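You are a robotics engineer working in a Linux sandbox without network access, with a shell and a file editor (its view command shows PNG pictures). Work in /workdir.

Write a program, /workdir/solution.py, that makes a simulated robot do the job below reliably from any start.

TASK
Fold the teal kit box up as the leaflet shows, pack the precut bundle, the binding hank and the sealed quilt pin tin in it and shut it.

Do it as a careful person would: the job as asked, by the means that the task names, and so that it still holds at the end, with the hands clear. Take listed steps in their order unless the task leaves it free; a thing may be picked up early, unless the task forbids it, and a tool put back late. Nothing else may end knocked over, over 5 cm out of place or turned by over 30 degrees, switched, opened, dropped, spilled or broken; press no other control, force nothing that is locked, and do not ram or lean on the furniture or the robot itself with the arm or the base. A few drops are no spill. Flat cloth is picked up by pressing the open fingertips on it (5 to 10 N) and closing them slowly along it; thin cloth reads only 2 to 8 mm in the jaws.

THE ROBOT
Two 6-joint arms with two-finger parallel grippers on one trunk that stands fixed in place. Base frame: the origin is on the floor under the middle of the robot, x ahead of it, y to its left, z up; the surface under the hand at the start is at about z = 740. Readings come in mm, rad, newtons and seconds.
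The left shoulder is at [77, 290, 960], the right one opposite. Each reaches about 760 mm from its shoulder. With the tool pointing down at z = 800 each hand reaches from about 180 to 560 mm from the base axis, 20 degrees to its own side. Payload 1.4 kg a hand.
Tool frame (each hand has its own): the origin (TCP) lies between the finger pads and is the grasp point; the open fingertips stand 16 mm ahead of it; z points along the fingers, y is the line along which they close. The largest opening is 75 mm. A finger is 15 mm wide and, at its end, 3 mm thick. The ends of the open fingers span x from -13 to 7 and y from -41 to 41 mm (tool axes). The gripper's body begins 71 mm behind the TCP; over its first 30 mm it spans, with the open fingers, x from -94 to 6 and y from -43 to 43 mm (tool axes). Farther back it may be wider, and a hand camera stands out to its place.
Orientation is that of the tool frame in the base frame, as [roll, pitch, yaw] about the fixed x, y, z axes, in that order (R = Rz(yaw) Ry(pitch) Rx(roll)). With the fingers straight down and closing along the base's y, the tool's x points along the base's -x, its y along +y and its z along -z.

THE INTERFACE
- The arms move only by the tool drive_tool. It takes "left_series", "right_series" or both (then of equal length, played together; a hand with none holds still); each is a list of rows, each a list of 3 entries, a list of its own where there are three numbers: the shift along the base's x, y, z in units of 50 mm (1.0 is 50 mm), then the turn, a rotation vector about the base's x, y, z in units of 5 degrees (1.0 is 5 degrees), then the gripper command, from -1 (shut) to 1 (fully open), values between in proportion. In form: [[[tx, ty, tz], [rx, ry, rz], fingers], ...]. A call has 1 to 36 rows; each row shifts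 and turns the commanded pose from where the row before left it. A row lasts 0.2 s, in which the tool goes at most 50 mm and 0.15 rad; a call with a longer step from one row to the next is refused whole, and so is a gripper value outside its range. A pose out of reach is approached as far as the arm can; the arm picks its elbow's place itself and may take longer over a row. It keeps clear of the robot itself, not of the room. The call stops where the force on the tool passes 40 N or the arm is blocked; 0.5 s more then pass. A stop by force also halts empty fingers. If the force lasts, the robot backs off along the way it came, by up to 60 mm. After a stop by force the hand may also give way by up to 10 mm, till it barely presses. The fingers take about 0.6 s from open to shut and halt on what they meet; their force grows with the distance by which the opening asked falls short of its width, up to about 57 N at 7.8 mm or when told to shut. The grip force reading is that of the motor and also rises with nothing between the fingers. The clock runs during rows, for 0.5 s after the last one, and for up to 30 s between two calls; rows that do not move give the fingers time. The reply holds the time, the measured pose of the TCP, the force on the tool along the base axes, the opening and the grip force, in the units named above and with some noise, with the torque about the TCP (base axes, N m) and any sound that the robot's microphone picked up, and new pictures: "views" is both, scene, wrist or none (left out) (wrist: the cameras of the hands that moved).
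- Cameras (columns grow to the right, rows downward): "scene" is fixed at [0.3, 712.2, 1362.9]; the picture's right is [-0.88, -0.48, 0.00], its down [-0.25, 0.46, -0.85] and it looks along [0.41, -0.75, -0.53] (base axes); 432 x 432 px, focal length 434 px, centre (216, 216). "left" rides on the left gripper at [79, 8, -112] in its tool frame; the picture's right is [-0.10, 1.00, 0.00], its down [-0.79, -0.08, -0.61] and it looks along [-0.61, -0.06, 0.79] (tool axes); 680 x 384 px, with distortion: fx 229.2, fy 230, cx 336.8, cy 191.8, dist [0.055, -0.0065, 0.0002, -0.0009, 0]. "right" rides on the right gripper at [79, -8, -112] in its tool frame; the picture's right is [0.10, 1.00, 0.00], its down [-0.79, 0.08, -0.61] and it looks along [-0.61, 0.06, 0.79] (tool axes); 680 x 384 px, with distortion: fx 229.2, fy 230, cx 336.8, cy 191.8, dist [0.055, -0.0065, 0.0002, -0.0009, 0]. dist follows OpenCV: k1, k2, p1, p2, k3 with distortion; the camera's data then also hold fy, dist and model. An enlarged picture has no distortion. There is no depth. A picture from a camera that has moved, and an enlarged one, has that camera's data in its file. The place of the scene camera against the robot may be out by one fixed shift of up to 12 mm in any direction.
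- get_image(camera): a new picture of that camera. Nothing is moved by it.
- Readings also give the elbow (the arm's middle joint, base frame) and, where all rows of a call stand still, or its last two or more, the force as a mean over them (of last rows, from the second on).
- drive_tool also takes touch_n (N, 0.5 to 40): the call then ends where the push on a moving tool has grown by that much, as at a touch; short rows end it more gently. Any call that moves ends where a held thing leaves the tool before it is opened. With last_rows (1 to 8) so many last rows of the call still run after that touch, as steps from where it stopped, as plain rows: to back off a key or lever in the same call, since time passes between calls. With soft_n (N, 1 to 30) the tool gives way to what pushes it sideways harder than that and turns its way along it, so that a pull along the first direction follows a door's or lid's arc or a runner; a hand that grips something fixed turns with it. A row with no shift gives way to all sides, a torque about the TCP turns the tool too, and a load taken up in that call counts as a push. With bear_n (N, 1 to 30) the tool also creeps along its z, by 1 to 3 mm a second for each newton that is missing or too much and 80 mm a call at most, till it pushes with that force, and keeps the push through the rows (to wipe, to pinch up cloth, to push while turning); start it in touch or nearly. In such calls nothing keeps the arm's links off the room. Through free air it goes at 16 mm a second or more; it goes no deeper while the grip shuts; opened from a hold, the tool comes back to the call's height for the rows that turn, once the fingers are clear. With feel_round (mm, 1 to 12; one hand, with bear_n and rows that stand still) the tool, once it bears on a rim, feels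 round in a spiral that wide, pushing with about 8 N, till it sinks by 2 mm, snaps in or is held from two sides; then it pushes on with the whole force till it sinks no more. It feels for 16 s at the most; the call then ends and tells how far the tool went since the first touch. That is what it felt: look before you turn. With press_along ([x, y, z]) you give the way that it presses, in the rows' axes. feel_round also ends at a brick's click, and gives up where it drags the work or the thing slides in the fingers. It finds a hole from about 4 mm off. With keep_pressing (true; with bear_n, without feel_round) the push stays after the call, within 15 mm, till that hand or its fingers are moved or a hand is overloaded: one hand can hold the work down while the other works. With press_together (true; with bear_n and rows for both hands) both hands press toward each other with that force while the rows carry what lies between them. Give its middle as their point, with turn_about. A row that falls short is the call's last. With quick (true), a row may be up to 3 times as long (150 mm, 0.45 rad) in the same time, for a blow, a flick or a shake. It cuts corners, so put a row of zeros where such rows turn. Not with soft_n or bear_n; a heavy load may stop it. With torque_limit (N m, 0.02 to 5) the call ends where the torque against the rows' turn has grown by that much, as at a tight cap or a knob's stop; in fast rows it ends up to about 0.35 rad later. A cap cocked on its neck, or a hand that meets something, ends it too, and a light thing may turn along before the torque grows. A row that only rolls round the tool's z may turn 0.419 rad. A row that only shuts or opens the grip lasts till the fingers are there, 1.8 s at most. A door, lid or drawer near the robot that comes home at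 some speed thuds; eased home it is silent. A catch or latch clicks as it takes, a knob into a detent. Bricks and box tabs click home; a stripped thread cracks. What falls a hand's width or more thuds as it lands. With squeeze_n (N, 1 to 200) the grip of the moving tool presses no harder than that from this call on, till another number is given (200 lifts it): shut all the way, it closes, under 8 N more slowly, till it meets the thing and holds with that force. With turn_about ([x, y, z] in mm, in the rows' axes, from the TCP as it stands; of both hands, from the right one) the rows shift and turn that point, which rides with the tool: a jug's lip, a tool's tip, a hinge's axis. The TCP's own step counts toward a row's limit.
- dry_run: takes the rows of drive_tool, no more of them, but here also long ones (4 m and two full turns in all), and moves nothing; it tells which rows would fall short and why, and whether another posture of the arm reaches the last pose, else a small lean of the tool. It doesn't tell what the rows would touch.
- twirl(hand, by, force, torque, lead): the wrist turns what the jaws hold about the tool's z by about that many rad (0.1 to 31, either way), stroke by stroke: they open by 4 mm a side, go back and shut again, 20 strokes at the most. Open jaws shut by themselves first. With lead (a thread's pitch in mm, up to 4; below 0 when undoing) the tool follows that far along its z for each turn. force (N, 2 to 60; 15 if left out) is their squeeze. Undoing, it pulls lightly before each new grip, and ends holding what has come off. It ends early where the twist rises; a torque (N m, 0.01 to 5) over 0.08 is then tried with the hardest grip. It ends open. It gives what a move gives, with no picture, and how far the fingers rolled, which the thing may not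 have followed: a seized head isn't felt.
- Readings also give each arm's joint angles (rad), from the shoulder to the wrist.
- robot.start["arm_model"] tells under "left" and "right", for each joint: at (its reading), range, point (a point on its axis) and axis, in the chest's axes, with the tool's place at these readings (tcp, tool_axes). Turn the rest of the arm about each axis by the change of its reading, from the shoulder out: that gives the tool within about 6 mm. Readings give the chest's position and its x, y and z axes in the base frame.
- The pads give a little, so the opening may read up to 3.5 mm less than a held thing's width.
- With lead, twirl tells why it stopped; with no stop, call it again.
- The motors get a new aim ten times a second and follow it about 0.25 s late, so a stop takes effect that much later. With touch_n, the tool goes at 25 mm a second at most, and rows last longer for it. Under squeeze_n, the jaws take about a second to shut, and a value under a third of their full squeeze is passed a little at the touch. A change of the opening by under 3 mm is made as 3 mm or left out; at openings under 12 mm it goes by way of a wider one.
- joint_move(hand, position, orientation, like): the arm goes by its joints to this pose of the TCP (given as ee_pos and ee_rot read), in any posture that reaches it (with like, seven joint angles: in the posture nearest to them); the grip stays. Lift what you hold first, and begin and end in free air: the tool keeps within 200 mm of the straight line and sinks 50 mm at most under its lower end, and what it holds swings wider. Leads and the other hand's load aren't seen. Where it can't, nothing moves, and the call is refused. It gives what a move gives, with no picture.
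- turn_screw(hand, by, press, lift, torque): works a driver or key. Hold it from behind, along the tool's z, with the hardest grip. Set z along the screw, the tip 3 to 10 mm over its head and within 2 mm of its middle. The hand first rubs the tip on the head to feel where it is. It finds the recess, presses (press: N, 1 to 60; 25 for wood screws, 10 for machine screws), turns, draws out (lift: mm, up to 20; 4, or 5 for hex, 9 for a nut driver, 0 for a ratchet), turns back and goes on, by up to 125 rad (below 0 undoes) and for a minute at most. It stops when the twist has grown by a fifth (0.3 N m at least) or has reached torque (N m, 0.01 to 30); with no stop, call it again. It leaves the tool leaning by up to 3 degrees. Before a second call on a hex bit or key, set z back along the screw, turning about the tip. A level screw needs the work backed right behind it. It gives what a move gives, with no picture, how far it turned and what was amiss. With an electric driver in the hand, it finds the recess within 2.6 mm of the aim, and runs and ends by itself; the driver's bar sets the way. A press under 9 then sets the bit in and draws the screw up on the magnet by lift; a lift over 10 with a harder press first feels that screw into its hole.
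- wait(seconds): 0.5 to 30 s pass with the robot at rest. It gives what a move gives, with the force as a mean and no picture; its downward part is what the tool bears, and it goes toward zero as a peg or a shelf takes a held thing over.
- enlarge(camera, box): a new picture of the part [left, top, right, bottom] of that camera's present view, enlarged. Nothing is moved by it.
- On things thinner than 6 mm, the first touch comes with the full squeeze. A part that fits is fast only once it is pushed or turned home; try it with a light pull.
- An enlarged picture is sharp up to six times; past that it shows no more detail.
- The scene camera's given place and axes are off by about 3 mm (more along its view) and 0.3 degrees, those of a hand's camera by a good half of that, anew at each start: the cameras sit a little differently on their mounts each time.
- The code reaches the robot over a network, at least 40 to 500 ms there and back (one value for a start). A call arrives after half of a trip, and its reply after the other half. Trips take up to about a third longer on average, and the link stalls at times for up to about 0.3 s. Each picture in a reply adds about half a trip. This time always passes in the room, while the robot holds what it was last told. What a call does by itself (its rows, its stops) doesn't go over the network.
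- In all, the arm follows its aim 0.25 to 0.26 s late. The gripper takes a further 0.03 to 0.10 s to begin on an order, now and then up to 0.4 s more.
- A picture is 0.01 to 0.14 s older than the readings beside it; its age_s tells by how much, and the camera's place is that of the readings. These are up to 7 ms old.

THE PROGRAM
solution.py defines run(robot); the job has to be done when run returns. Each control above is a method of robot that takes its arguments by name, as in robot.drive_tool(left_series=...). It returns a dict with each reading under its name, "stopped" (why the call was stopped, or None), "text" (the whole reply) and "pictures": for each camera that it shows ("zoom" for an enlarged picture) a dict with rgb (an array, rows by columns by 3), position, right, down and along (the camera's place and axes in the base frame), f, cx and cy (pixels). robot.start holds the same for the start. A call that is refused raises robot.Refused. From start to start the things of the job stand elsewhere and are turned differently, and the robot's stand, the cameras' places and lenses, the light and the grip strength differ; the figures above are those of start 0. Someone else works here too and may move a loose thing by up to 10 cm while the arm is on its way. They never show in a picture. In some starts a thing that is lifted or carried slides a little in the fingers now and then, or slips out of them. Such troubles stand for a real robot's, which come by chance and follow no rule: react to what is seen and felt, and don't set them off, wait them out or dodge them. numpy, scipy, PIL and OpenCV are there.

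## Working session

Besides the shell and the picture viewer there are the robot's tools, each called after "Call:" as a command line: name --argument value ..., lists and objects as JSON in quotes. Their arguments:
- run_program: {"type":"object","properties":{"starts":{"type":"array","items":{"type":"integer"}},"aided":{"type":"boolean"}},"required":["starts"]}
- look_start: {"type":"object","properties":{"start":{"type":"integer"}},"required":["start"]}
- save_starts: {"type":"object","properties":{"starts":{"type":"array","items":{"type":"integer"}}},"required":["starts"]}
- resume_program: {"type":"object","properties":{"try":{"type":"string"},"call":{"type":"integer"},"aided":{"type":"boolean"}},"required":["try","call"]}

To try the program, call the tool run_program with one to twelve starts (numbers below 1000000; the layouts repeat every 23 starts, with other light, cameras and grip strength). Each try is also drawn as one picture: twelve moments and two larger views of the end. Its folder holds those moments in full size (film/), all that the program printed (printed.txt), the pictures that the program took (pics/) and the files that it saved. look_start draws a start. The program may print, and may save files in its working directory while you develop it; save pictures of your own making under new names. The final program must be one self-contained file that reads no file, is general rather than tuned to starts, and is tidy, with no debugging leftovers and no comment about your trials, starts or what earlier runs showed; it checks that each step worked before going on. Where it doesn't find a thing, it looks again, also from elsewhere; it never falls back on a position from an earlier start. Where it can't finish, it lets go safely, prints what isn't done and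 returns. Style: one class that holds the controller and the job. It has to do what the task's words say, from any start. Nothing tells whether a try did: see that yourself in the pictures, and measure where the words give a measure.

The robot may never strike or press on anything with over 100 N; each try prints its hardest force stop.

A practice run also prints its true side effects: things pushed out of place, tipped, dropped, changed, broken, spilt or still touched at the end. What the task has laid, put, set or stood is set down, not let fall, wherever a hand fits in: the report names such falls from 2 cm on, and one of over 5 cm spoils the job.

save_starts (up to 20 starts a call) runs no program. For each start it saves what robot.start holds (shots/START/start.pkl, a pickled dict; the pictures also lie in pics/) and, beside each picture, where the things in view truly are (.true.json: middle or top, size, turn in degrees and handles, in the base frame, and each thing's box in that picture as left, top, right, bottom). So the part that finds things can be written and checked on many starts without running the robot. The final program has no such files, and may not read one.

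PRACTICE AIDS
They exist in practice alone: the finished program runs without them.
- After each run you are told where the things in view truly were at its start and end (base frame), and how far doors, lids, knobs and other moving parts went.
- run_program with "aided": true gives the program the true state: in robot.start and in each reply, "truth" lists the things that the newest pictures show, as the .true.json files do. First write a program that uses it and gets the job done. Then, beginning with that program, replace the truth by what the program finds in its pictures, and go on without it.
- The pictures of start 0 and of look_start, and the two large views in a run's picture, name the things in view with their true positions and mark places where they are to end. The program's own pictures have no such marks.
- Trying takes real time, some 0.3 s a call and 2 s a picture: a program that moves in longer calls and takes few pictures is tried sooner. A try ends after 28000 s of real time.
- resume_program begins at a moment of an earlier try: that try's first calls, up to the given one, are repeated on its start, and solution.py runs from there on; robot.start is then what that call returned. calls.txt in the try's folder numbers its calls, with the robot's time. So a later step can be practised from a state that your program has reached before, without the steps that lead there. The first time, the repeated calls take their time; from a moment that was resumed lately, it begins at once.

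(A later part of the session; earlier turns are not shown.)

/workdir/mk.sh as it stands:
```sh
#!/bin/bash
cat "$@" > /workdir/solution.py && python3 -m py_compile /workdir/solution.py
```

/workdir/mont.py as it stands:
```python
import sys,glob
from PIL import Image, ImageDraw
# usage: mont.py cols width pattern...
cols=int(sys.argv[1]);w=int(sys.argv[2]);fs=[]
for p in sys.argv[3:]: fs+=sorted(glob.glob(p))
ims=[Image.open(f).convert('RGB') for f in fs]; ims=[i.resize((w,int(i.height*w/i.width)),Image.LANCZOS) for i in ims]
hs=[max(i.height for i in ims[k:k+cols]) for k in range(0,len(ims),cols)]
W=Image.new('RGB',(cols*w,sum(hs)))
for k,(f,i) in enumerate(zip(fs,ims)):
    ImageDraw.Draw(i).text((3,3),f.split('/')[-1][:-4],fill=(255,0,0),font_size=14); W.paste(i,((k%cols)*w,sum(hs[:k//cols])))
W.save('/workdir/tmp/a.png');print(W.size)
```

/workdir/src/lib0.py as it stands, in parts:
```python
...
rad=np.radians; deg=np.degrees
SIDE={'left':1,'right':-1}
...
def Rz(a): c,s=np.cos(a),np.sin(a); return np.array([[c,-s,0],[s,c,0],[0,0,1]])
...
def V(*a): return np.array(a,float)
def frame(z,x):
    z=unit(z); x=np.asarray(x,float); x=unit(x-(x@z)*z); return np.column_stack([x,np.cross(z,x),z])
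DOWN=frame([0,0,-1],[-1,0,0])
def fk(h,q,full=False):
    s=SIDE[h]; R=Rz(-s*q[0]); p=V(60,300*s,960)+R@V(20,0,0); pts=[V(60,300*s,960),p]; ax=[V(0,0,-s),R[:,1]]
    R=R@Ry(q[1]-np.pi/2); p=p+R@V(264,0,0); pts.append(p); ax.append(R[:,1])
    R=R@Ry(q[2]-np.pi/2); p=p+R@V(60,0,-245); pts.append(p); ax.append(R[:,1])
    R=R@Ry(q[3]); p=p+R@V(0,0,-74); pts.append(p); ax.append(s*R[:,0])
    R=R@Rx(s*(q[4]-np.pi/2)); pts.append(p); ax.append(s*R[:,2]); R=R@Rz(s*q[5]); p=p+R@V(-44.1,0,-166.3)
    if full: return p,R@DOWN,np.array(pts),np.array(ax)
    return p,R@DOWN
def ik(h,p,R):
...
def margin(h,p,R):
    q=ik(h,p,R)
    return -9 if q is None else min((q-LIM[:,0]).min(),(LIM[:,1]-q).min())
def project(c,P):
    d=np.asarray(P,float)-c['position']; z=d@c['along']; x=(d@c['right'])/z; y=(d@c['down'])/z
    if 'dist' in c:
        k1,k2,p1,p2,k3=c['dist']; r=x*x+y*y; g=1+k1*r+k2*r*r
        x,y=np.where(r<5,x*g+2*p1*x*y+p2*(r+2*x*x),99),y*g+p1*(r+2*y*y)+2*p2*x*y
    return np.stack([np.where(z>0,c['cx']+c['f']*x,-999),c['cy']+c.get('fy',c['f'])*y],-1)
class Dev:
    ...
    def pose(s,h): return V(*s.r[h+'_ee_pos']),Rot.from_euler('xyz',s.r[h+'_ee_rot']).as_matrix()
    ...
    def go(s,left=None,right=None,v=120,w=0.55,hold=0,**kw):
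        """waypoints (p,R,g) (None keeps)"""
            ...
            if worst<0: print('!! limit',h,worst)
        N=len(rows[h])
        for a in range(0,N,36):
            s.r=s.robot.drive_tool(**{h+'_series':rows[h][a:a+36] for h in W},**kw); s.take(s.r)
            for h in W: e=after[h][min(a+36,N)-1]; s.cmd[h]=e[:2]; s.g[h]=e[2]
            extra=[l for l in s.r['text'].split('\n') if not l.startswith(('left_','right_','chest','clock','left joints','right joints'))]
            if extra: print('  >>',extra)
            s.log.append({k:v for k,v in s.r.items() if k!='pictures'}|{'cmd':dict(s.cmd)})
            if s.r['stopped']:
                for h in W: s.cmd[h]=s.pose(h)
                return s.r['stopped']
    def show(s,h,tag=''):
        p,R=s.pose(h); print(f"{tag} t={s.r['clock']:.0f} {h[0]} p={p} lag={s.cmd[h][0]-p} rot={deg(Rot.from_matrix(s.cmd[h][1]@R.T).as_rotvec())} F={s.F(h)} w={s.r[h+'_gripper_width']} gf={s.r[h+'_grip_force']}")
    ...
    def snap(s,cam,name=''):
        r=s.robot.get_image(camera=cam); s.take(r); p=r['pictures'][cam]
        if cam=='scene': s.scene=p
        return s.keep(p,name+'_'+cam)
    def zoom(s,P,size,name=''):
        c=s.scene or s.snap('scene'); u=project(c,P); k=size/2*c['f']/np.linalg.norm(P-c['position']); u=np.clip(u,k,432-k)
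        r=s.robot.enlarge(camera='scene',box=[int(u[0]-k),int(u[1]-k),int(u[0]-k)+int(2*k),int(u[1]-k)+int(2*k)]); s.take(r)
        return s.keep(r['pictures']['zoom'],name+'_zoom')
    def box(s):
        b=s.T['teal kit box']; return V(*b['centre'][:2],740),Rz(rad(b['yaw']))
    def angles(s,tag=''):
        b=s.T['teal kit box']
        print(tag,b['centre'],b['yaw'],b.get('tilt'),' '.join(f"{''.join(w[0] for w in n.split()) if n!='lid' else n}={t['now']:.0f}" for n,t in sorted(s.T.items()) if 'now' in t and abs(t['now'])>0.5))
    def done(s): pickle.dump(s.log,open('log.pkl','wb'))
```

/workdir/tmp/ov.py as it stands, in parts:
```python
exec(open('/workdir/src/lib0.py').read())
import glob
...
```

```bash
cd /workdir; head -14 runs/007_start18/printed.txt | cut -c1-200; python3 mont.py 3 500 'runs/007_start18/p00[1-6]*.png' 'runs/007_start18/p01[1-2]*.png'
```

```text
[ 1.   0.9  1.4  0.8  1.6 -0.1]
  >> ['right hand out of reach, approached as far as the arm can: row 11 (row 11: the arm would meet the other arm; short by 17.0 mm and 0.017 rad)']
 t=3 r p=[450.9 -74.3 834.9] lag=[  5.9   8.7 -14.9] rot=[-1.   0.5  2.4] F=[-4.6 -2.1  0.6] w=0.0 gf=44.1
 t=3 l p=[258.  -27.6 823.1] lag=[ 3.3 -4.6 -3.1] rot=[-0.2 -0.9 -0.9] F=[-4.1  6.5  0.6] w=0.0 gf=43.9
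32 t=6 r p=[452.4 -73.  794.6] lag=[  4.4   7.4 -22.6] rot=[-1.2  0.9  2.2] F=[-1.2 -1.7  2.6] w=0.0 gf=43.7
29 t=7 r p=[453.4 -72.6 793.3] lag=[  3.4   7.  -24.3] rot=[-1.3  1.1  2.2] F=[-0.1  0.   3.2] w=0.0 gf=44.1
26 t=8 r p=[453.2 -72.5 789.6] lag=[  3.6   6.9 -23.6] rot=[-1.3  1.   2.2] F=[1.1 0.3 3. ] w=0.0 gf=44.2
23 t=9 r p=[453.  -72.6 786.7] lag=[  3.8   7.  -23.7] rot=[-1.3  1.1  2.2] F=[0.2 0.2 2.3] w=0.0 gf=43.8
20 t=10 r p=[452.1 -73.4 782.4] lag=[  4.7   7.8 -22.4] rot=[-1.2  0.9  2.2] F=[ 0.4 -0.3  2. ] w=0.0 gf=44.3
17 t=11 r p=[452.4 -73.1 780.1] lag=[  4.4   7.5 -23.1] rot=[-1.2  0.9  2.2] F=[-1.2 -1.   3.3] w=0.0 gf=44.1
14 t=12 r p=[452.9 -72.9 777. ] lag=[  3.9   7.3 -23. ] rot=[-1.2  0.9  2.2] F=[-0.4 -0.9  2. ] w=0.0 gf=43.8
11 t=12 r p=[452.3 -73.1 774.4] lag=[  4.5   7.5 -23.4] rot=[-1.2  0.9  2.2] F=[-1.   0.3  3.1] w=0.0 gf=44.0
8 t=14 r p=[452.9 -72.6 771.4] lag=[  3.9   7.  -23.4] rot=[-1.3  1.   2.2] F=[0.1 0.  2.4] w=0.0 gf=43.5
5 t=14 r p=[452.3 -73.  767.8] lag=[  4.5   7.4 -22.8] rot=[-1.1  0.8  2.2] F=[-0.6 -0.6  3. ] w=0.0 gf=43.7
(1500, 1282)
```

View /workdir/tmp/a.png

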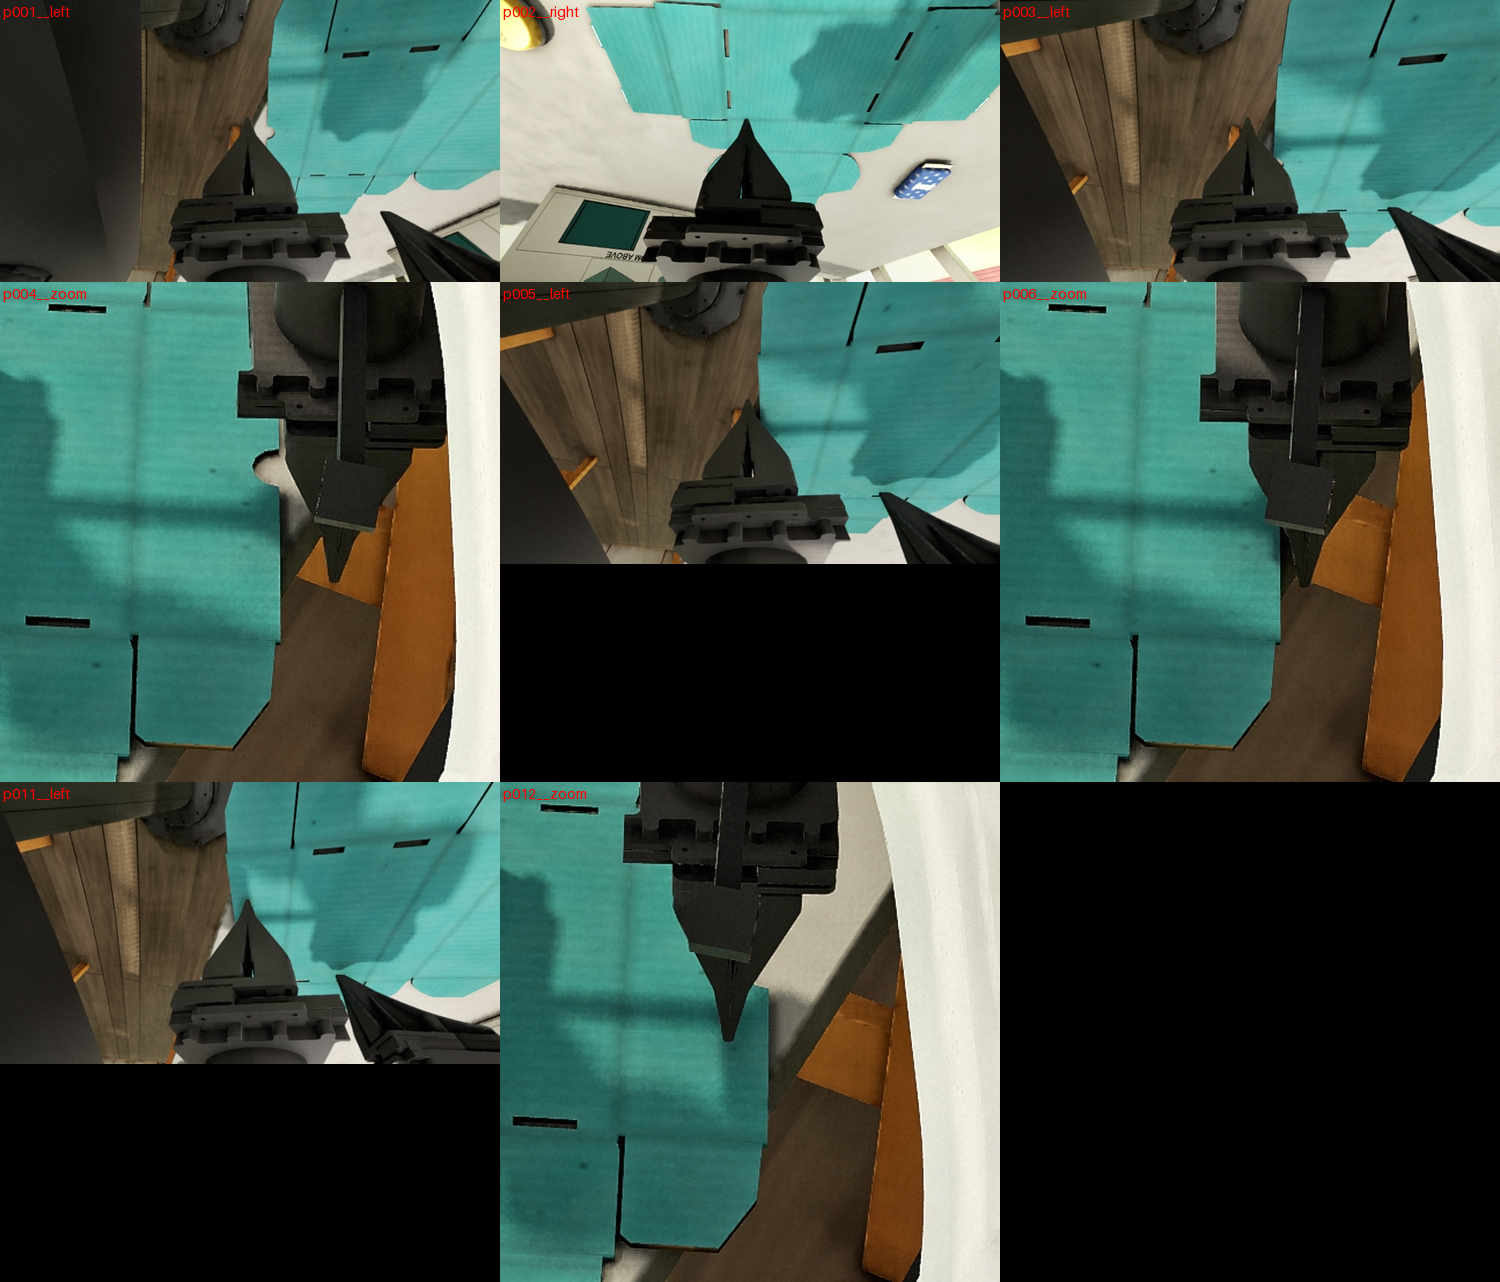

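```bash
cd /workdir; python3 - <<'E'
s=open('src/lib0.py').read()
s=s.replace("""            if s.r['stopped']:
                for h in W: s.cmd[h]=s.pose(h)
                return s.r['stopped']""","""            if s.r['stopped'] or 'out of reach' in s.r['text']:
                for h in W: s.cmd[h]=s.pose(h)
                return s.r['stopped'] or 'short'""")
s=s.replace("""    def show(s,h""","""    def tip(s,p,R,g=None): return (p-R[:,2]*16,R,g)
    def show(s,h""")
open('src/lib0.py','w').write(s)
E
cat > src/e2.py <<'E'
def run(robot):
    d=Dev(robot); o,B=d.box(); X,Y,Z=B.T
    def P(x,y,z): return o+B@V(x,y,z)
    T=d.tip
    Rr=frame(-Z-.35*X,-Y); Rl=frame(-Z,X)
    if margin('left',P(-60,-130,20),Rl)<0.05: Rl=frame(-Z,-X)
    print(ik('left',P(-60,-130,20),Rl))
    d.go(right=T(P(85,20,60),Rr,0),left=T(P(-70,-135,60),Rl,0),hold=2)
    d.go(right=T(P(85,20,20),Rr,0),left=T(P(-70,-135,20),Rl,0),hold=2)
    for z in range(12,-20,-6):
        d.go(right=T(P(85,20,z),Rr,0),hold=1); d.show('right',z)
    for z in range(12,-15,-3):
        d.go(left=T(P(-70,-135,z),Rl,0),hold=1); d.show('left',z)
    p0=B.T@(d.pose('left')[0]-o); z0=p0[2]-16; print(p0)
    for y in range(-130,-100,5):
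        d.go(left=T(P(-70,y,z0-3),Rl,0),hold=1); d.show('left',y)
    d.snap('left'); d.angles()
    for a in [10,20,30,45,60,90]:
        d.go(left=T(P(-70,-59-45*np.cos(rad(a)),z0+55*np.sin(rad(min(a,45)))),Rl,0),v=30,hold=1); d.show('left',a)
        d.snap('left'); d.angles()
    d.zoom(P(-50,-100,20),200)
    d.done()
E
./mk.sh src/lib0.py src/e2.py
```

```text
(no output)
```

Call:
run_program --starts '[19]' --aided true

```text
start 19: the program ran to its end; ended at 37 s after 37 calls; force stops 0; side effects: kit box is still touched; picture: runs/008_start19/film.png
truly, at the start (base frame, mm): teal kit box middle [463.0, -45.0, 741.0], turned -81.0 degrees; precut bundle middle [567.0, -341.0, 749.0], turned 65.0 degrees; teal kit box inside top [466.0, -44.0, 743.0], turned -81.0 degrees; binding hank middle [555.0, 411.0, 748.0], turned -178.0 degrees; sealed quilt pin tin middle [630.0, -224.0, 748.0], turned -167.0 degrees; teal kit box left front ear middle [357.0, 61.0, 741.0], turned to -0.0 degrees (shut 90.0, open 0.0); teal kit box left wall top middle [437.0, 113.0, 741.0], turned to 0.0 degrees (shut 90.0, open 0.0); teal kit box left inner wall middle [432.0, 144.0, 741.0], turned to 0.0 degrees (shut 90.0, open 0.0); teal kit box left outer wall middle [442.0, 81.0, 741.0], turned to -0.0 degrees (shut 90.0, open 0.0); teal kit box right front ear middle [396.0, -178.0, 741.0], turned to -0.0 degrees (shut 90.0, open 0.0); teal kit box front wall middle [376.0, -59.0, 741.0], turned to 0.0 degrees (shut 90.0, open 0.0); teal kit box left back ear middle [529.0, 88.0, 741.0], turned to 0.0 degrees (shut 90.0, open 0.0); teal kit box right outer wall middle [483.0, -171.0, 741.0], turned to -0.0 degrees (shut 90.0, open 0.0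); teal kit box right wall top middle [488.0, -203.0, 741.0], turned to 0.0 degrees (shut 90.0, open 0.0); teal kit box right inner wall middle [493.0, -234.0, 741.0], turned to 0.0 degrees (shut 90.0, open 0.0); teal kit box back wall middle [550.0, -31.0, 741.0], turned to -0.0 degrees (shut 90.0, open 0.0)
truly, at the end (base frame, mm): teal kit box middle [463.0, -45.0, 741.0], turned -81.0 degrees; precut bundle middle [567.0, -341.0, 749.0], turned 65.0 degrees; teal kit box inside top [467.0, -44.0, 743.0], turned -81.0 degrees; binding hank middle [555.0, 411.0, 748.0], turned -178.0 degrees; sealed quilt pin tin middle [630.0, -224.0, 748.0], turned -167.0 degrees; teal kit box right outer wall middle [483.0, -171.0, 742.0], turned to 0.0 degrees (shut 90.0, open 0.0); teal kit box right back ear middle [568.0, -151.0, 742.0], turned to 0.0 degrees (shut 90.0, open 0.0); teal kit box right wall top middle [488.0, -203.0, 742.0], turned to -0.0 degrees (shut 90.0, open 0.0); teal kit box front wall middle [376.0, -59.0, 742.0], turned to 0.1 degrees (shut 90.0, open 0.0); teal kit box left front ear middle [358.0, 61.0, 742.0], turned to 0.0 degrees (shut 90.0, open 0.0); teal kit box back wall middle [550.0, -31.0, 741.0], turned to 0.0 degrees (shut 90.0, open 0.0); teal kit box right inner wall middle [493.0, -234.0, 742.0], turned to -0.0 degrees (shut 90.0, open 0.0); teal kit box left outer wall middle [443.0, 81.0, 741.0], turned to -0.0 degrees (shut 90.0, open 0.0); teal kit box right front ear middle [396.0, -178.0, 742.0], turned to 0.0 degrees (shut 90.0, open 0.0); teal kit box left wall top middle [438.0, 113.0, 741.0], turned to 0.0 degrees (shut 90.0, open 0.0); teal kit box right lid wing middle [653.0, -124.0, 742.0], turned to 0.0 degrees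 (shut 90.0, open 0.0)
truly, parts that move: teal kit box left front ear turns from 90 (shut) to 0 (open) degrees: -0 at the start, -0 to -0 on the way, 0 at the end; teal kit box left wall top turns from 90 (shut) to 0 (open) degrees: 0 at the start, 0 to 0 on the way, 0 at the end; teal kit box left inner wall turns from 90 (shut) to 0 (open) degrees: 0 at the start, 0 to 0 on the way, 0 at the end; teal kit box left outer wall turns from 90 (shut) to 0 (open) degrees: -0 at the start, -0 to -0 on the way, -0 at the end; teal kit box right front ear turns from 90 (shut) to 0 (open) degrees: -0 at the start, -0 to -0 on the way, 0 at the end; teal kit box front wall turns from 90 (shut) to 0 (open) degrees: 0 at the start, 0 to 0.1 on the way, 0.1 at the end; teal kit box left back ear turns from 90 (shut) to 0 (open) degrees: 0 at the start, 0 to 0 on the way, 0 at the end; teal kit box right outer wall turns from 90 (shut) to 0 (open) degrees: -0 at the start, -0 to -0 on the way, 0 at the end
 778.7] lag=[ -2.1   3.1 -10.7] rot=[ 1.4  0.2 -0.7] F=[-0.4  0.8  3. ] w=0.0 gf=46.4
9 t=13 l p=[321.9  -1.3 776.6] lag=[ -3.2   4.3 -11.6] rot=[ 1.6  0.5 -0.7] F=[-0.1  0.7  3.3] w=0.0 gf=46.0
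6 t=14 l p=[321.9  -1.4 772.6] lag=[ -3.2   4.4 -10.6] rot=[ 1.6  0.4 -0.7] F=[ 0.4 -0.4  2.2] w=0.0 gf=46.4
3 t=15 l p=[321.9  -1.8 769.8] lag=[ -3.2   4.8 -10.8] rot=[ 1.6  0.4 -0.7] F=[-0.5  0.4  2.2] w=0.0 gf=46.0
0 t=16 l p=[321.2  -1.  766.9] lag=[ -2.5   4.  -10.9] rot=[ 1.6  0.4 -0.7] F=[ 0.9 -0.3  2.5] w=0.0 gf=45.9
-3 t=17 l p=[321.7  -1.4 763.9] lag=[ -3.    4.4 -10.9] rot=[ 1.6  0.4 -0.7] F=[ 0.6 -0.1  2.6] w=0.0 gf=46.6
-6 t=18 l p=[321.4  -1.  761.1] lag=[ -2.7   4.  -11.1] rot=[ 1.6  0.4 -0.7] F=[-0.5  0.   2.9] w=0.0 gf=46.3
-9 t=19 l p=[320.6  -0.2 756.9] lag=[-1.9  3.2 -9.9] rot=[ 1.3  0.2 -0.7] F=[-0.8  1.4  2.8] w=0.0 gf=46.8
-12 t=20 l p=[321.7  -1.4 755. ] lag=[ -3.    4.4 -11. ] rot=[ 1.6  0.4 -0.7] F=[0.9 0.6 3.1] w=0.0 gf=45.8
[ -65.2 -132.7   15. ]
-130 t=21 l p=[322.2   1.2 754.8] lag=[ 1.5  2.6 -2.8] rot=[ 1.1  0.1 -0.5] F=[-1.6  2.   0.5] w=0.0 gf=46.4
-125 t=22 l p=[325.3   2.1 756.1] lag=[ 3.3  2.5 -4.1] rot=[ 1.1  0.1 -0.3] F=[-5.6  3.9  1.1] w=0.0 gf=45.8
-120 t=24 l p=[331.3   2.  757.6] lag=[ 2.2  3.4 -5.6] rot=[ 1.3  0.3 -0.3] F=[-5.2  6.2  2.4] w=0.0 gf=45.9
-115 t=24 l p=[336.1   3.5 757.2] lag=[ 2.4  2.6 -5.2] rot=[ 1.2  0.3 -0.3] F=[-6.8  5.7  2. ] w=0.0 gf=46.3
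-110 t=26 l p=[340.8   3.9 758.1] lag=[ 2.6  3.  -6.1] rot=[ 1.2  0.3 -0.3] F=[-5.5  6.   2.2] w=0.0 gf=46.3
-105 t=27 l p=[342.9   5.3 757.8] lag=[ 5.4  2.4 -5.8] rot=[ 0.8 -0.1 -0.2] F=[-6.9  6.   1.5] w=0.0 gf=46.3
 [463.0, -45.0, 741.0] -81.0 0 
10 t=28 l p=[345.5   8.5 761.4] lag=[ 4.5 -0.5  3.2] rot=[ 0.3 -0.4 -0.2] F=[-4.6  3.6 -1. ] w=0.0 gf=45.9
 [463.0, -45.0, 741.0] -81.0 0 
20 t=30 l p=[345.4   9.1 766.2] lag=[ 6.6 -0.8  7.6] rot=[-0.3 -0.9 -0.2] F=[-2.   1.7 -2.3] w=0.0 gf=46.2
 [463.0, -45.0, 741.0] -81.0 0 
30 t=31 l p=[347.3  11.4 770.9] lag=[ 8.  -2.6 11.6] rot=[-0.7 -1.3 -0.3] F=[-1.6  0.4 -2. ] w=0.0 gf=45.9
 [463.0, -45.0, 741.0] -81.0 0 
45 t=33 l p=[354.4  12.9 780.5] lag=[ 7.9 -3.  13.4] rot=[-0.9 -1.6 -0.2] F=[-0.8  0.3 -4. ] w=0.0 gf=45.9
 [463.0, -45.0, 741.0] -81.0 0 
60 t=35 l p=[365.7  12.6 787.1] lag=[ 5.9 -1.2  6.8] rot=[-0.3 -0.9 -0.4] F=[-3.7  1.3 -1.9] w=0.0 gf=46.1
 [463.0, -45.0, 741.0] -81.0 0 
90 t=37 l p=[392.6  12.  800.7] lag=[ 1.2  2.9 -6.8] rot=[ 1.1  0.5 -0.3] F=[-7.4  6.9  0.1] w=0.0 gf=45.6
 [463.0, -45.0, 741.0] -81.0 0
```

```bash
cd /workdir; cat > src/e3.py <<'E'
def run(robot):
    d=Dev(robot); o,B=d.box(); X,Y,Z=B.T; rng=np.random.default_rng(1)
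    def P(x,y,z): return o+B@V(x,y,z)
    park={h:(V(260,s*430,1000),DOWN,0) for h,s in SIDE.items()}
    d.go(**park,hold=2)
    d.snap('scene')
    d.zoom(P(0,80,0),560,'all')
    for x,y in [(-130,-40),(130,-40),(-100,100),(100,100),(-60,220),(60,220),(0,-60)]: d.zoom(P(x,y,0),220,'part')
    for h,s in SIDE.items():
        n=0
        while n<22:
            p=V(rng.uniform(330,580),rng.uniform(-80,200)*s+o[1],rng.uniform(800,900))
            R=Rot.from_rotvec(V(*rng.normal(size=2)*.3,0)).as_matrix()@Rz(-s*.5+rng.uniform(-1.3,1.3))@DOWN
            a=d.cmd[h]; dr=Rot.from_matrix(R@a[1].T).as_rotvec()
            if min(margin(h,a[0]+(p-a[0])*t,Rot.from_rotvec(dr*t).as_matrix()@a[1]) for t in np.linspace(0.1,1,10))<.08: continue
            d.go(**{h:(p,R,0)},hold=2); d.snap(h,'cal'); n+=1
            for k in range(2):
                dq=rng.choice([-1,1],6)*V(.03,.03,.04,.08,.08,.08); p2,R2=fk(h,ik(h,*d.cmd[h])+dq)
                if margin(h,p2,R2)>.02 and p2[2]>785: d.go(**{h:(p2,R2,0)},hold=2,v=50,w=.2)
        d.go(**{h:park[h]})
    d.done()
E
./mk.sh src/lib0.py src/e3.py
```

```text
(no output)
```

Call:
run_program --starts '[13]' --aided true

```text
start 13: the program ran to its end; ended at 338 s after 188 calls; force stops 0; side effects: none; picture: runs/009_start13/film.png
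truly, at the start (base frame, mm): teal kit box middle [494.0, 54.0, 741.0], turned -36.0 degrees; precut bundle middle [598.0, -246.0, 749.0], turned -160.0 degrees; teal kit box inside top [496.0, 58.0, 743.0], turned -36.0 degrees; binding hank middle [461.0, 381.0, 748.0], turned 121.0 degrees; sealed quilt pin tin middle [472.0, -220.0, 748.0], turned -107.0 degrees; teal kit box left inner wall middle [340.0, 168.0, 741.0], turned to 0.0 degrees (shut 90.0, open 0.0); teal kit box left wall top middle [365.0, 149.0, 741.0], turned to 0.0 degrees (shut 90.0, open 0.0); teal kit box left front ear middle [345.0, 56.0, 741.0], turned to -0.0 degrees (shut 90.0, open 0.0); teal kit box left outer wall middle [391.0, 130.0, 741.0], turned to -0.0 degrees (shut 90.0, open 0.0); folded t-shirt middle [480.0, -495.0, 771.0], turned -89.0 degrees; folded t-shirt middle [483.0, -490.0, 750.0], turned -91.0 degrees; teal kit box left back ear middle [448.0, 196.0, 741.0], turned to 0.0 degrees (shut 90.0, open 0.0); teal kit box front wall middle [442.0, -16.0, 741.0], turned to 0.0 degrees (shut 90.0, open 0.0); teal kit box back wall middle [546.0, 125.0, 741.0], turned to -0.0 degrees (shut 90.0, open 0.0); teal kit box left lid wing middle [511.0, 260.0, 741.0], turned to 0.0 degrees (shut 90.0, open 0.0); teal kit box lid middle [597.0, 195.0, 741.0], turned to -0.0 degrees (shut 90.0, open 0.0)
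truly, at the end (base frame, mm): teal kit box middle [494.0, 54.0, 741.0], turned -36.0 degrees; precut bundle middle [598.0, -246.0, 749.0], turned -160.0 degrees; teal kit box inside top [496.0, 58.0, 743.0], turned -36.0 degrees; binding hank middle [461.0, 381.0, 748.0], turned 121.0 degrees; sealed quilt pin tin middle [472.0, -220.0, 748.0], turned -107.0 degrees; folded t-shirt middle [480.0, -495.0, 771.0], turned -89.0 degrees; folded t-shirt middle [483.0, -490.0, 750.0], turned -91.0 degrees; teal kit box left inner wall middle [340.0, 168.0, 741.0], turned to 0.0 degrees (shut 90.0, open 0.0); teal kit box left back ear middle [448.0, 196.0, 741.0], turned to 0.0 degrees (shut 90.0, open 0.0); teal kit box left wall top middle [365.0, 149.0, 741.0], turned to 0.0 degrees (shut 90.0, open 0.0); teal kit box left lid wing middle [511.0, 260.0, 741.0], turned to 0.0 degrees (shut 90.0, open 0.0); teal kit box left outer wall middle [391.0, 130.0, 741.0], turned to -0.0 degrees (shut 90.0, open 0.0)
truly, parts that move: teal kit box left inner wall turns from 90 (shut) to 0 (open) degrees: 0 at the start, 0 to 0 on the way, 0 at the end; teal kit box left wall top turns from 90 (shut) to 0 (open) degrees: 0 at the start, 0 to 0 on the way, 0 at the end; teal kit box left front ear turns from 90 (shut) to 0 (open) degrees: -0 at the start, -0 to -0 on the way, -0 at the end; teal kit box left outer wall turns from 90 (shut) to 0 (open) degrees: -0 at the start, -0 to -0 on the way, -0 at the end; teal kit box left back ear turns from 90 (shut) to 0 (open) degrees: 0 at the start, 0 to 0 on the way, 0 at the end; teal kit box front wall turns from 90 (shut) to 0 (open) degrees: 0 at the start, 0 to 0 on the way, 0 at the end; teal kit box back wall turns from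 90 (shut) to 0 (open) degrees: -0 at the start, -0 to -0 on the way, -0 at the end; teal kit box left lid wing turns from 90 (shut) to 0 (open) degrees: 0 at the start, 0 to 0 on the way, 0 at the end
```

```bash
cd /workdir; cat > tmp/rect.py <<'E'
exec(open('/workdir/src/lib0.py').read())
import glob
S=3
xs=np.arange(-230,230,1/S); ys=np.arange(290,-130,-1/S); X,Y=np.meshgrid(xs,ys)
acc=0;wt=0
for f in sorted(glob.glob('runs/009_start13/p*part_zoom.pkl')):
    d=pickle.load(open(f,'rb')); c=d['pic']; b=d['T']['teal kit box']; B=Rz(rad(b['yaw'])); o=V(*b['centre'][:2],743)
    P=o+np.stack([X,Y,0*X],-1)@B.T; u=project(c,P).astype('f4')
    im=cv2.remap(c['rgb'],u[...,0],u[...,1],cv2.INTER_CUBIC).astype('f4'); w=np.clip(np.minimum(u.min(-1),431-u.max(-1)),0,30)[...,None]
    acc=acc+im*w; wt=wt+w
im=(acc/(wt+1e-6)).astype('u1'); np.save('tmp/rect.npy',im)
im=im.copy()
for x in range(-220,221,20):
    for y in range(-120,290,20): cv2.circle(im,(int((x+230)*S),int((290-y)*S)),2,(255,0,0) if x%100==0 or y%100==0 else (255,160,0),-1)
Image.fromarray(im).save('tmp/a.png')
E
python3 tmp/rect.py
cat > tmp/id.py <<'E'
exec(open('/workdir/src/lib0.py').read())
np.set_printoptions(precision=3)
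L=pickle.load(open('runs/009_start13/log.pkl','rb'))
for h in SIDE:
    D=[];Tq=[];S=[];qp=None;cp=None;Q=[]
    for r in L:
        q=np.delete(V(*r[h+'_joint angles']),2); qc=ik(h,*r['cmd'][h])
        if cp is not None and np.abs(qc-cp).max()>1e-4:
            p,R,pts,ax=fk(h,q,True); F=V(*r[h+'_contact_force']); M=V(*r[h+'_ft_torque'])
            tau=np.array([ax[i]@(np.cross(p-pts[i],F)/1000+M) for i in range(6)])
            D.append(qc-q);Tq.append(tau);S.append(q-qp);Q.append(q)
        qp=q;cp=qc
    D,Tq,S=map(np.array,(D,Tq,S))
    print(h)
    for i in range(6):
        A=np.c_[D[:,i],np.ones(len(D))]; k=np.linalg.lstsq(A,Tq[:,i],rcond=None)[0]
        m=np.abs(S[:,i])>.015; pos=D[m&(S[:,i]>0),i]; neg=D[m&(S[:,i]<0),i]
        print(i,'kp',k,'res',(A@k-Tq[:,i]).std().round(3),'lag+',V(np.median(pos),pos.std()),'lag-',V(np.median(neg),neg.std()))
E
python3 tmp/id.py
```

```text
left
0 kp [-54.454  -0.107] res 0.371 lag+ [0.007 0.003] lag- [-0.006  0.003]
1 kp [4.998 0.205] res 0.735 lag+ [0.021 0.002] lag- [-0.024  0.01 ]
2 kp [-119.54     0.557] res 0.921 lag+ [0.012 0.006] lag- [-0.006  0.009]
3 kp [10.355  0.085] res 1.294 lag+ [0.004 0.005] lag- [-0.014  0.006]
4 kp [-3.469  0.039] res 0.224 lag+ [0.013 0.004] lag- [-0.014  0.003]
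5 kp [-6.785  0.048] res 0.152 lag+ [0.015 0.004] lag- [-0.006  0.004]
right
0 kp [-42.032   0.036] res 0.538 lag+ [0.005 0.002] lag- [-0.004  0.003]
1 kp [9.079 0.121] res 0.909 lag+ [0.029 0.008] lag- [-0.02   0.016]
2 kp [-73.638  -1.498] res 1.216 lag+ [-0.005  0.014] lag- [-0.037  0.013]
3 kp [33.25 -0.41] res 1.393 lag+ [0.028 0.007] lag- [0.002 0.012]
4 kp [-3.639  0.004] res 0.179 lag+ [0.011 0.004] lag- [-0.013  0.003]
5 kp [-4.197 -0.01 ] res 0.193 lag+ [0.008 0.004] lag- [-0.014  0.003]
```

View /workdir/tmp/a.png

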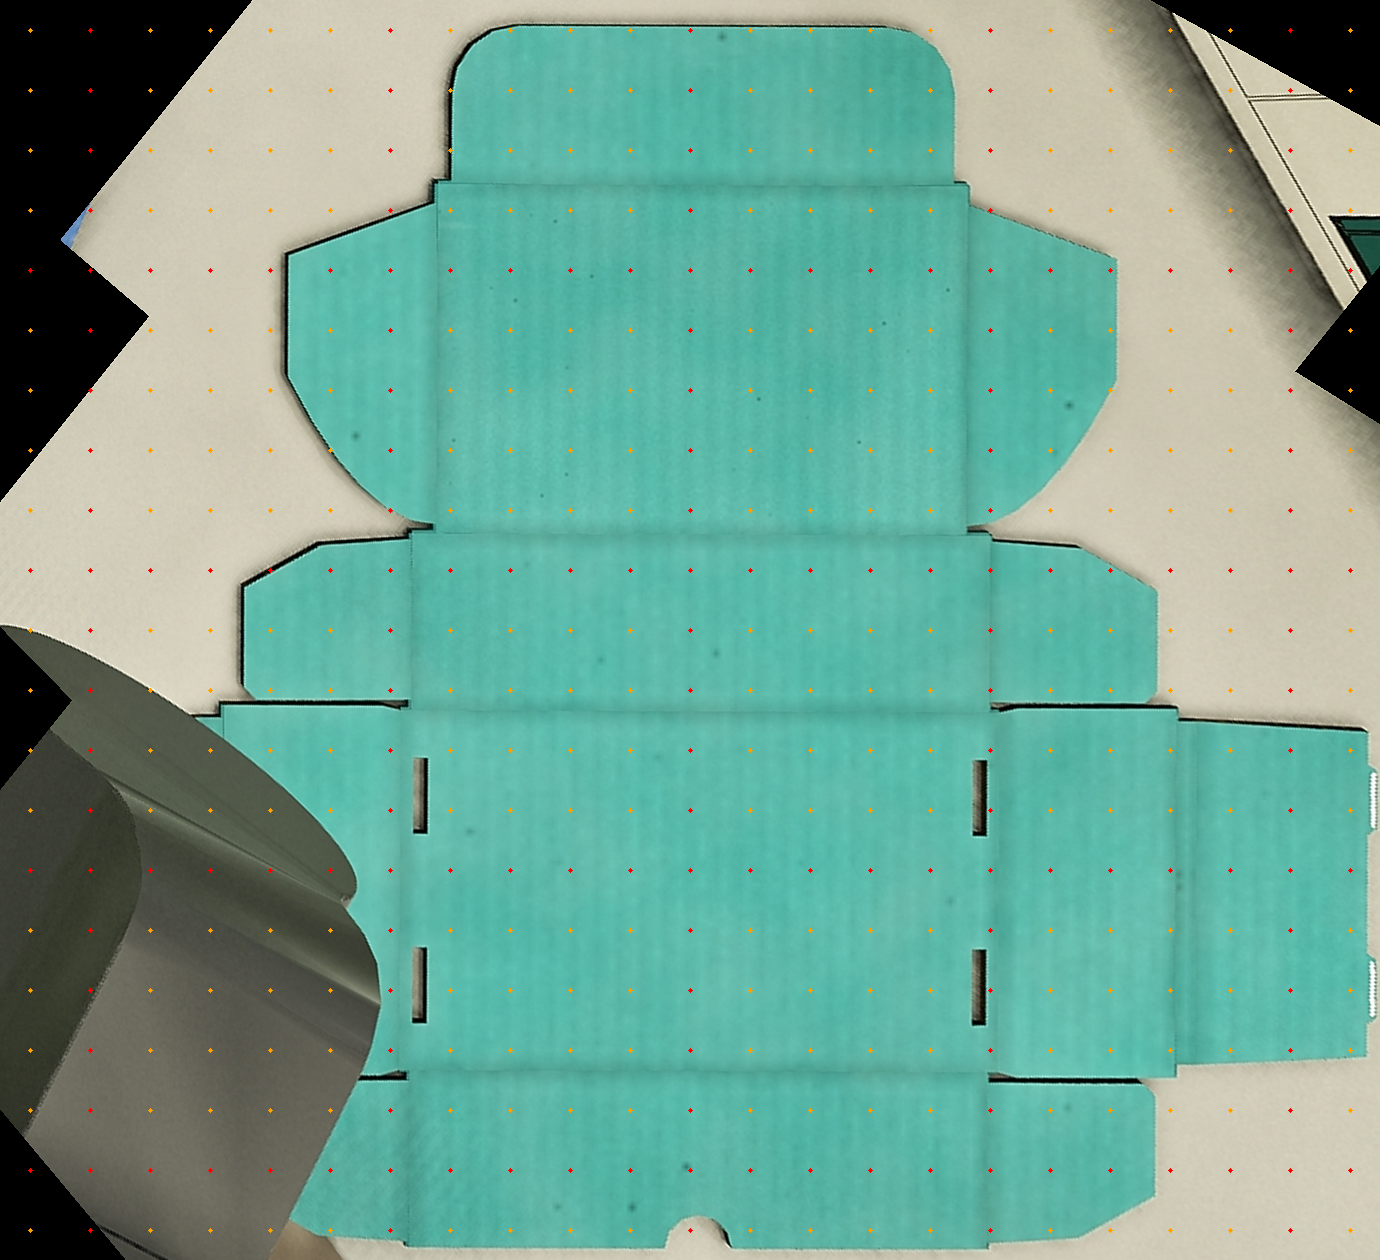

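```bash
cd /workdir; cat > src/model0.py <<'E'
def mirror(half): return half+[(-x,y) for x,y in half[::-1]]
def flip(poly,sx,sy): return [(sx*x,sy*y) for x,y in poly][::sx*sy]
EAR=[(95,61.8),(145.3,61.8),(149.3,66.2),(149.3,99),(124.3,112.7),(95,114.7)]
WING=[(87,119.5),(97.5,121.7),(107.5,129),(120.5,145),(135.7,167.5),(135.7,207),(87,224)]
# name: parent, hinge point, hinge axis, outline (anticlockwise from above)
PANELS={'base':(None,None,None,[(98.2,-59),(98.2,59),(-98.2,59),(-98.2,-59)]),
 'front':('base',(0,-59),(-1,0),mirror([(4,-107.3),(8.6,-110.6),(10.5,-116.5),(95.5,-116.5),(95.5,-59)])),
 'back':('base',(0,59),(1,0),mirror([(95.3,59),(95.3,117.2)])),
 'lid':('back',(0,117.2),(1,0),mirror([(87.3,117.2),(87.3,231.7)])),
 'tuck':('lid',(0,231.7),(1,0),mirror([(82.5,231.7),(82.5,261),(80.8,269.4),(76,276.6),(69,281.3),(60.5,283)]))}
for n,sx in (('R',1),('L',-1)):
    PANELS['fear'+n]=('front',(95*sx,0),(0,-sx),flip(EAR,sx,-1))
    PANELS['bear'+n]=('back',(95*sx,0),(0,-sx),flip(EAR,sx,1))
    PANELS['wing'+n]=('lid',(87*sx,0),(0,-sx),flip(WING,sx,1))
    PANELS['outer'+n]=('base',(98.2*sx,0),(0,-sx),flip([(98.2,-59),(104,-60.3),(156.4,-60.3),(156.4,60.3),(104,60.3),(98.2,59)],sx,1))
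    PANELS['top'+n]=('outer'+n,(156.4*sx,0),(0,-sx),flip([(156.4,-56),(163.1,-56),(163.1,56),(156.4,56)],sx,1))
    PANELS['inner'+n]=('top'+n,(163.1*sx,0),(0,-sx),flip([(163.1,-56),(219,-53.3),(219,53.3),(163.1,56)],sx,1))
SLOTS=[flip([(89.5,18.7),(89.5,43),(93.8,43),(93.8,18.7)],sx,sy) for sx in (1,-1) for sy in (1,-1)]
def inside(poly,P):
    poly=np.asarray(poly,float); a=poly; b=np.roll(poly,-1,0); x=P[...,0,None]; y=P[...,1,None]
    with np.errstate(all='ignore'):
        return (((a[:,1]>y)!=(b[:,1]>y))&(x<a[:,0]+(y-a[:,1])*(b[:,0]-a[:,0])/(b[:,1]-a[:,1]))).sum(-1)%2==1
def flat_edges(step=3):
    pts=[];nor=[]
    for poly in [p[3] for p in PANELS.values()]+SLOTS:
        for a,b in zip(poly,poly[1:]+poly[:1]):
            a=V(*a);b=V(*b);L=np.linalg.norm(b-a);t=(b-a)/L;n=V(t[1],-t[0]);k=max(1,int(L/step))
            for i in range(k):
                p=a+(b-a)*(i+.5)/k
                if poly not in SLOTS and any(inside(q[3],p+n*e) for q in PANELS.values() for e in (.7,2.5)): continue
                if poly in SLOTS and L<10: continue
                pts.append([*p,3]);nor.append([*n,0])
    return np.array(pts),np.array(nor)
def tealness(rgb):
    f=rgb.astype('f4'); return (np.minimum(f[...,1],f[...,2]*1.15)-f[...,0])/(f[...,1]+25)
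E
cat > tmp/cal.py <<'E'
exec(open('/workdir/src/lib0.py').read());exec(open('/workdir/src/model0.py').read())
import glob,sys
from scipy.optimize import least_squares
E,N=flat_edges()
def moved(c,x):
    R=Rot.from_rotvec(x[3:]).as_matrix(); return c|{'position':c['position']+x[:3],'right':R@c['right'],'down':R@c['down'],'along':R@c['along']}
def fit(c,o,B):
    T=cv2.GaussianBlur(tealness(c['rgb']),(0,0),.6); x=np.zeros(6); P=o+E@B.T; Pn=o+(E+N*.5)@B.T
    G=cv2.GaussianBlur(c['rgb'].max(-1).astype('f4'),(0,0),1)
    lev=np.percentile(T[T>.15],50)
    for rng_ in (24,16,10,6,4,3,3):
        cc=moved(c,x); u=project(cc,P); n=project(cc,Pn)-u; n/=np.linalg.norm(n,axis=1)[:,None]+1e-9
        s=np.arange(-rng_-2,rng_+2.1,.25); S=(u[:,None]+n[:,None]*s[None,:,None]).astype('f4')
        prof=cv2.remap(T,S[...,0],S[...,1],cv2.INTER_LINEAR,borderValue=np.nan)
        g=prof[:,:-8]-prof[:,8:]; g=np.nan_to_num(g); k=np.argmax(g*np.exp(-.5*(s[4:-4]/rng_)**2),1); off=s[4:-4][k]; st=g[np.arange(len(k)),k]
        m=u+n*off[:,None]
        ok=(st>lev*.3)&~((m[:,1]>155+np.abs(m[:,0]-337)*.9-8)&(np.abs(m[:,0]-337)<140))
        r=least_squares(lambda x:((project(moved(c,x),P[ok])-m[ok])*n[ok]).sum(1),x,loss='cauchy',f_scale=rng_/8,x_scale=[1,1,1,.004,.004,.004]); x=r.x
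    return x,r.fun,ok,m
if __name__=='__main__':
    out=[];ims=[]
    for f in sorted(glob.glob(sys.argv[1]+'/p*cal_*.pkl')):
        d=pickle.load(open(f,'rb')); c=d['pic']; b=d['T']['teal kit box']; B=Rz(rad(b['yaw'])); o=V(*b['centre'][:2],740); h='left' if 'left' in f else 'right'
        x,res,ok,m=fit(c,o,B); r=d['r']
        p=V(*r[h+'_ee_pos']);R=Rot.from_euler('xyz',r[h+'_ee_rot']).as_matrix(); dR=Rot.from_rotvec(x[3:]).as_matrix()
        pt=c['position']+x[:3]+dR@(p-c['position'])
        out.append((h,np.delete(V(*r[h+'_joint angles']),2),pt,dR@R,ok.sum(),np.median(np.abs(res)),ik(h,*d['cmd'][h])))
        print(h[0],ok.sum(),np.median(np.abs(res)).round(2),'dp',pt-p,'dr',deg(x[3:]),'dq',deg(ik(h,pt,dR@R)-ik(h,p,R)) if ik(h,pt,dR@R) is not None else None)
        im=c['rgb'].copy()
        for q in project(moved(c,x),o+E@B.T): cv2.circle(im,(int(q[0]+.5),int(q[1]+.5)),1,(255,0,0),-1)
        ims.append(im)
    pickle.dump(out,open(sys.argv[1]+'/cal.pkl','wb'))
    Image.fromarray(np.vstack([np.hstack(ims[:2]),np.hstack(ims[-2:])])).save('tmp/a.png')
E
python3 tmp/cal.py runs/009_start13
```

```text
l 326 0.27 dp [-0.1 -1.6  2.6] dr [3.3 1.5 0.4] dq [ 1.1  1.6 -3.5  2.8  2.7  2.5]
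l 318 0.26 dp [ 2.1 -0.6  1.5] dr [ 3.  -0.   0.5] dq [ 0.9  1.8 -2.7  2.4  2.6  1.7]
l 302 0.23 dp [ 5.7  2.6 -1.2] dr [ 3.1 -0.1  1. ] dq [ 0.4  1.9 -2.7  2.2  2.7  1.6]
l 317 0.24 dp [ 1.5 -0.7 -0.9] dr [2.5 0.4 1.3] dq [ 1.2  1.5 -1.7  1.8  2.6  2. ]
l 221 0.16 dp [ 2.2  5.7 -3.9] dr [ 3.3 -0.4  1.9] dq [ 0.4  1.6 -2.   2.5  3.3  1.1]
l 203 0.34 dp [-2.1  0.7 -1.3] dr [ 3.3 -0.3  1.1] dq [ 1.3 -0.4  0.4 -0.2  3.3  2.5]
l 201 0.27 dp [ 3.1  3.4 -4.1] dr [ 3.4 -0.5  1.3] dq [ 0.6  1.5 -1.8  1.9  3.4  1.1]
l 289 0.29 dp [-0.6 -0.8  1.4] dr [3.1 0.3 0.9] dq [ 1.1  1.3 -2.2  2.   2.7  2.3]
l 304 0.24 dp [ 4.2  2.5 -4.5] dr [3.4 1.  1.1] dq [ 0.5  1.7 -2.7  2.7  3.   1.6]
l 316 0.27 dp [-1.  -2.3  0.4] dr [2.8 1.2 0.9] dq [ 1.5  1.2 -1.7  1.7  2.6  2.4]
l 334 0.24 dp [ 5.4  2.9 -1.3] dr [ 3.2 -1.   0.6] dq [ 0.3  2.2 -3.6  2.6  3.   1.4]
l 214 0.24 dp [ 3.  -0.9 -1.5] dr [2.4 1.1 0.4] dq [ 0.9  2.  -2.3  1.6  2.   1.7]
l 303 0.25 dp [4.1 4.7 3. ] dr [ 3.1 -1.2  1. ] dq [ 0.1  1.4 -1.9  2.1  3.   1.5]
l 178 0.26 dp [ 1.   4.9 -2.5] dr [3.6 0.2 0.9] dq [ 0.5  1.4 -1.9  2.3  3.   1.1]
l 279 0.26 dp [-0.1  1.4  1.3] dr [ 3.2 -0.1  1. ] dq [ 0.9  1.2 -1.8  1.8  2.9  2.1]
l 305 0.25 dp [ 5.   3.6 -4.2] dr [3.1 0.8 1.7] dq [ 0.3  1.7 -2.4  2.6  2.9  1.3]
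l 197 0.2 dp [ 1.2  4.9 -3.2] dr [2.3 0.7 1.8] dq [ 0.1  1.3 -2.2  2.7  2.3  1. ]Traceback (most recent call last):
  File "/workdir/tmp/cal.py", line 30, in <module>
    for q in project(moved(c,x),o+E@B.T): cv2.circle(im,(int(q[0]+.5),int(q[1]+.5)),1,(255,0,0),-1)
                                          ~~~~~~~~~~^^^^^^^^^^^^^^^^^^^^^^^^^^^^^^^^^^^^^^^^^^^^^^^
cv2.error: OpenCV(4.12.0) :-1: error: (-5:Bad argument) in function 'circle'
> Overload resolution failed:
>  - Can't parse 'center'. Sequence item with index 1 has a wrong type
>  - Can't parse 'center'. Sequence item with index 1 has a wrong type
```

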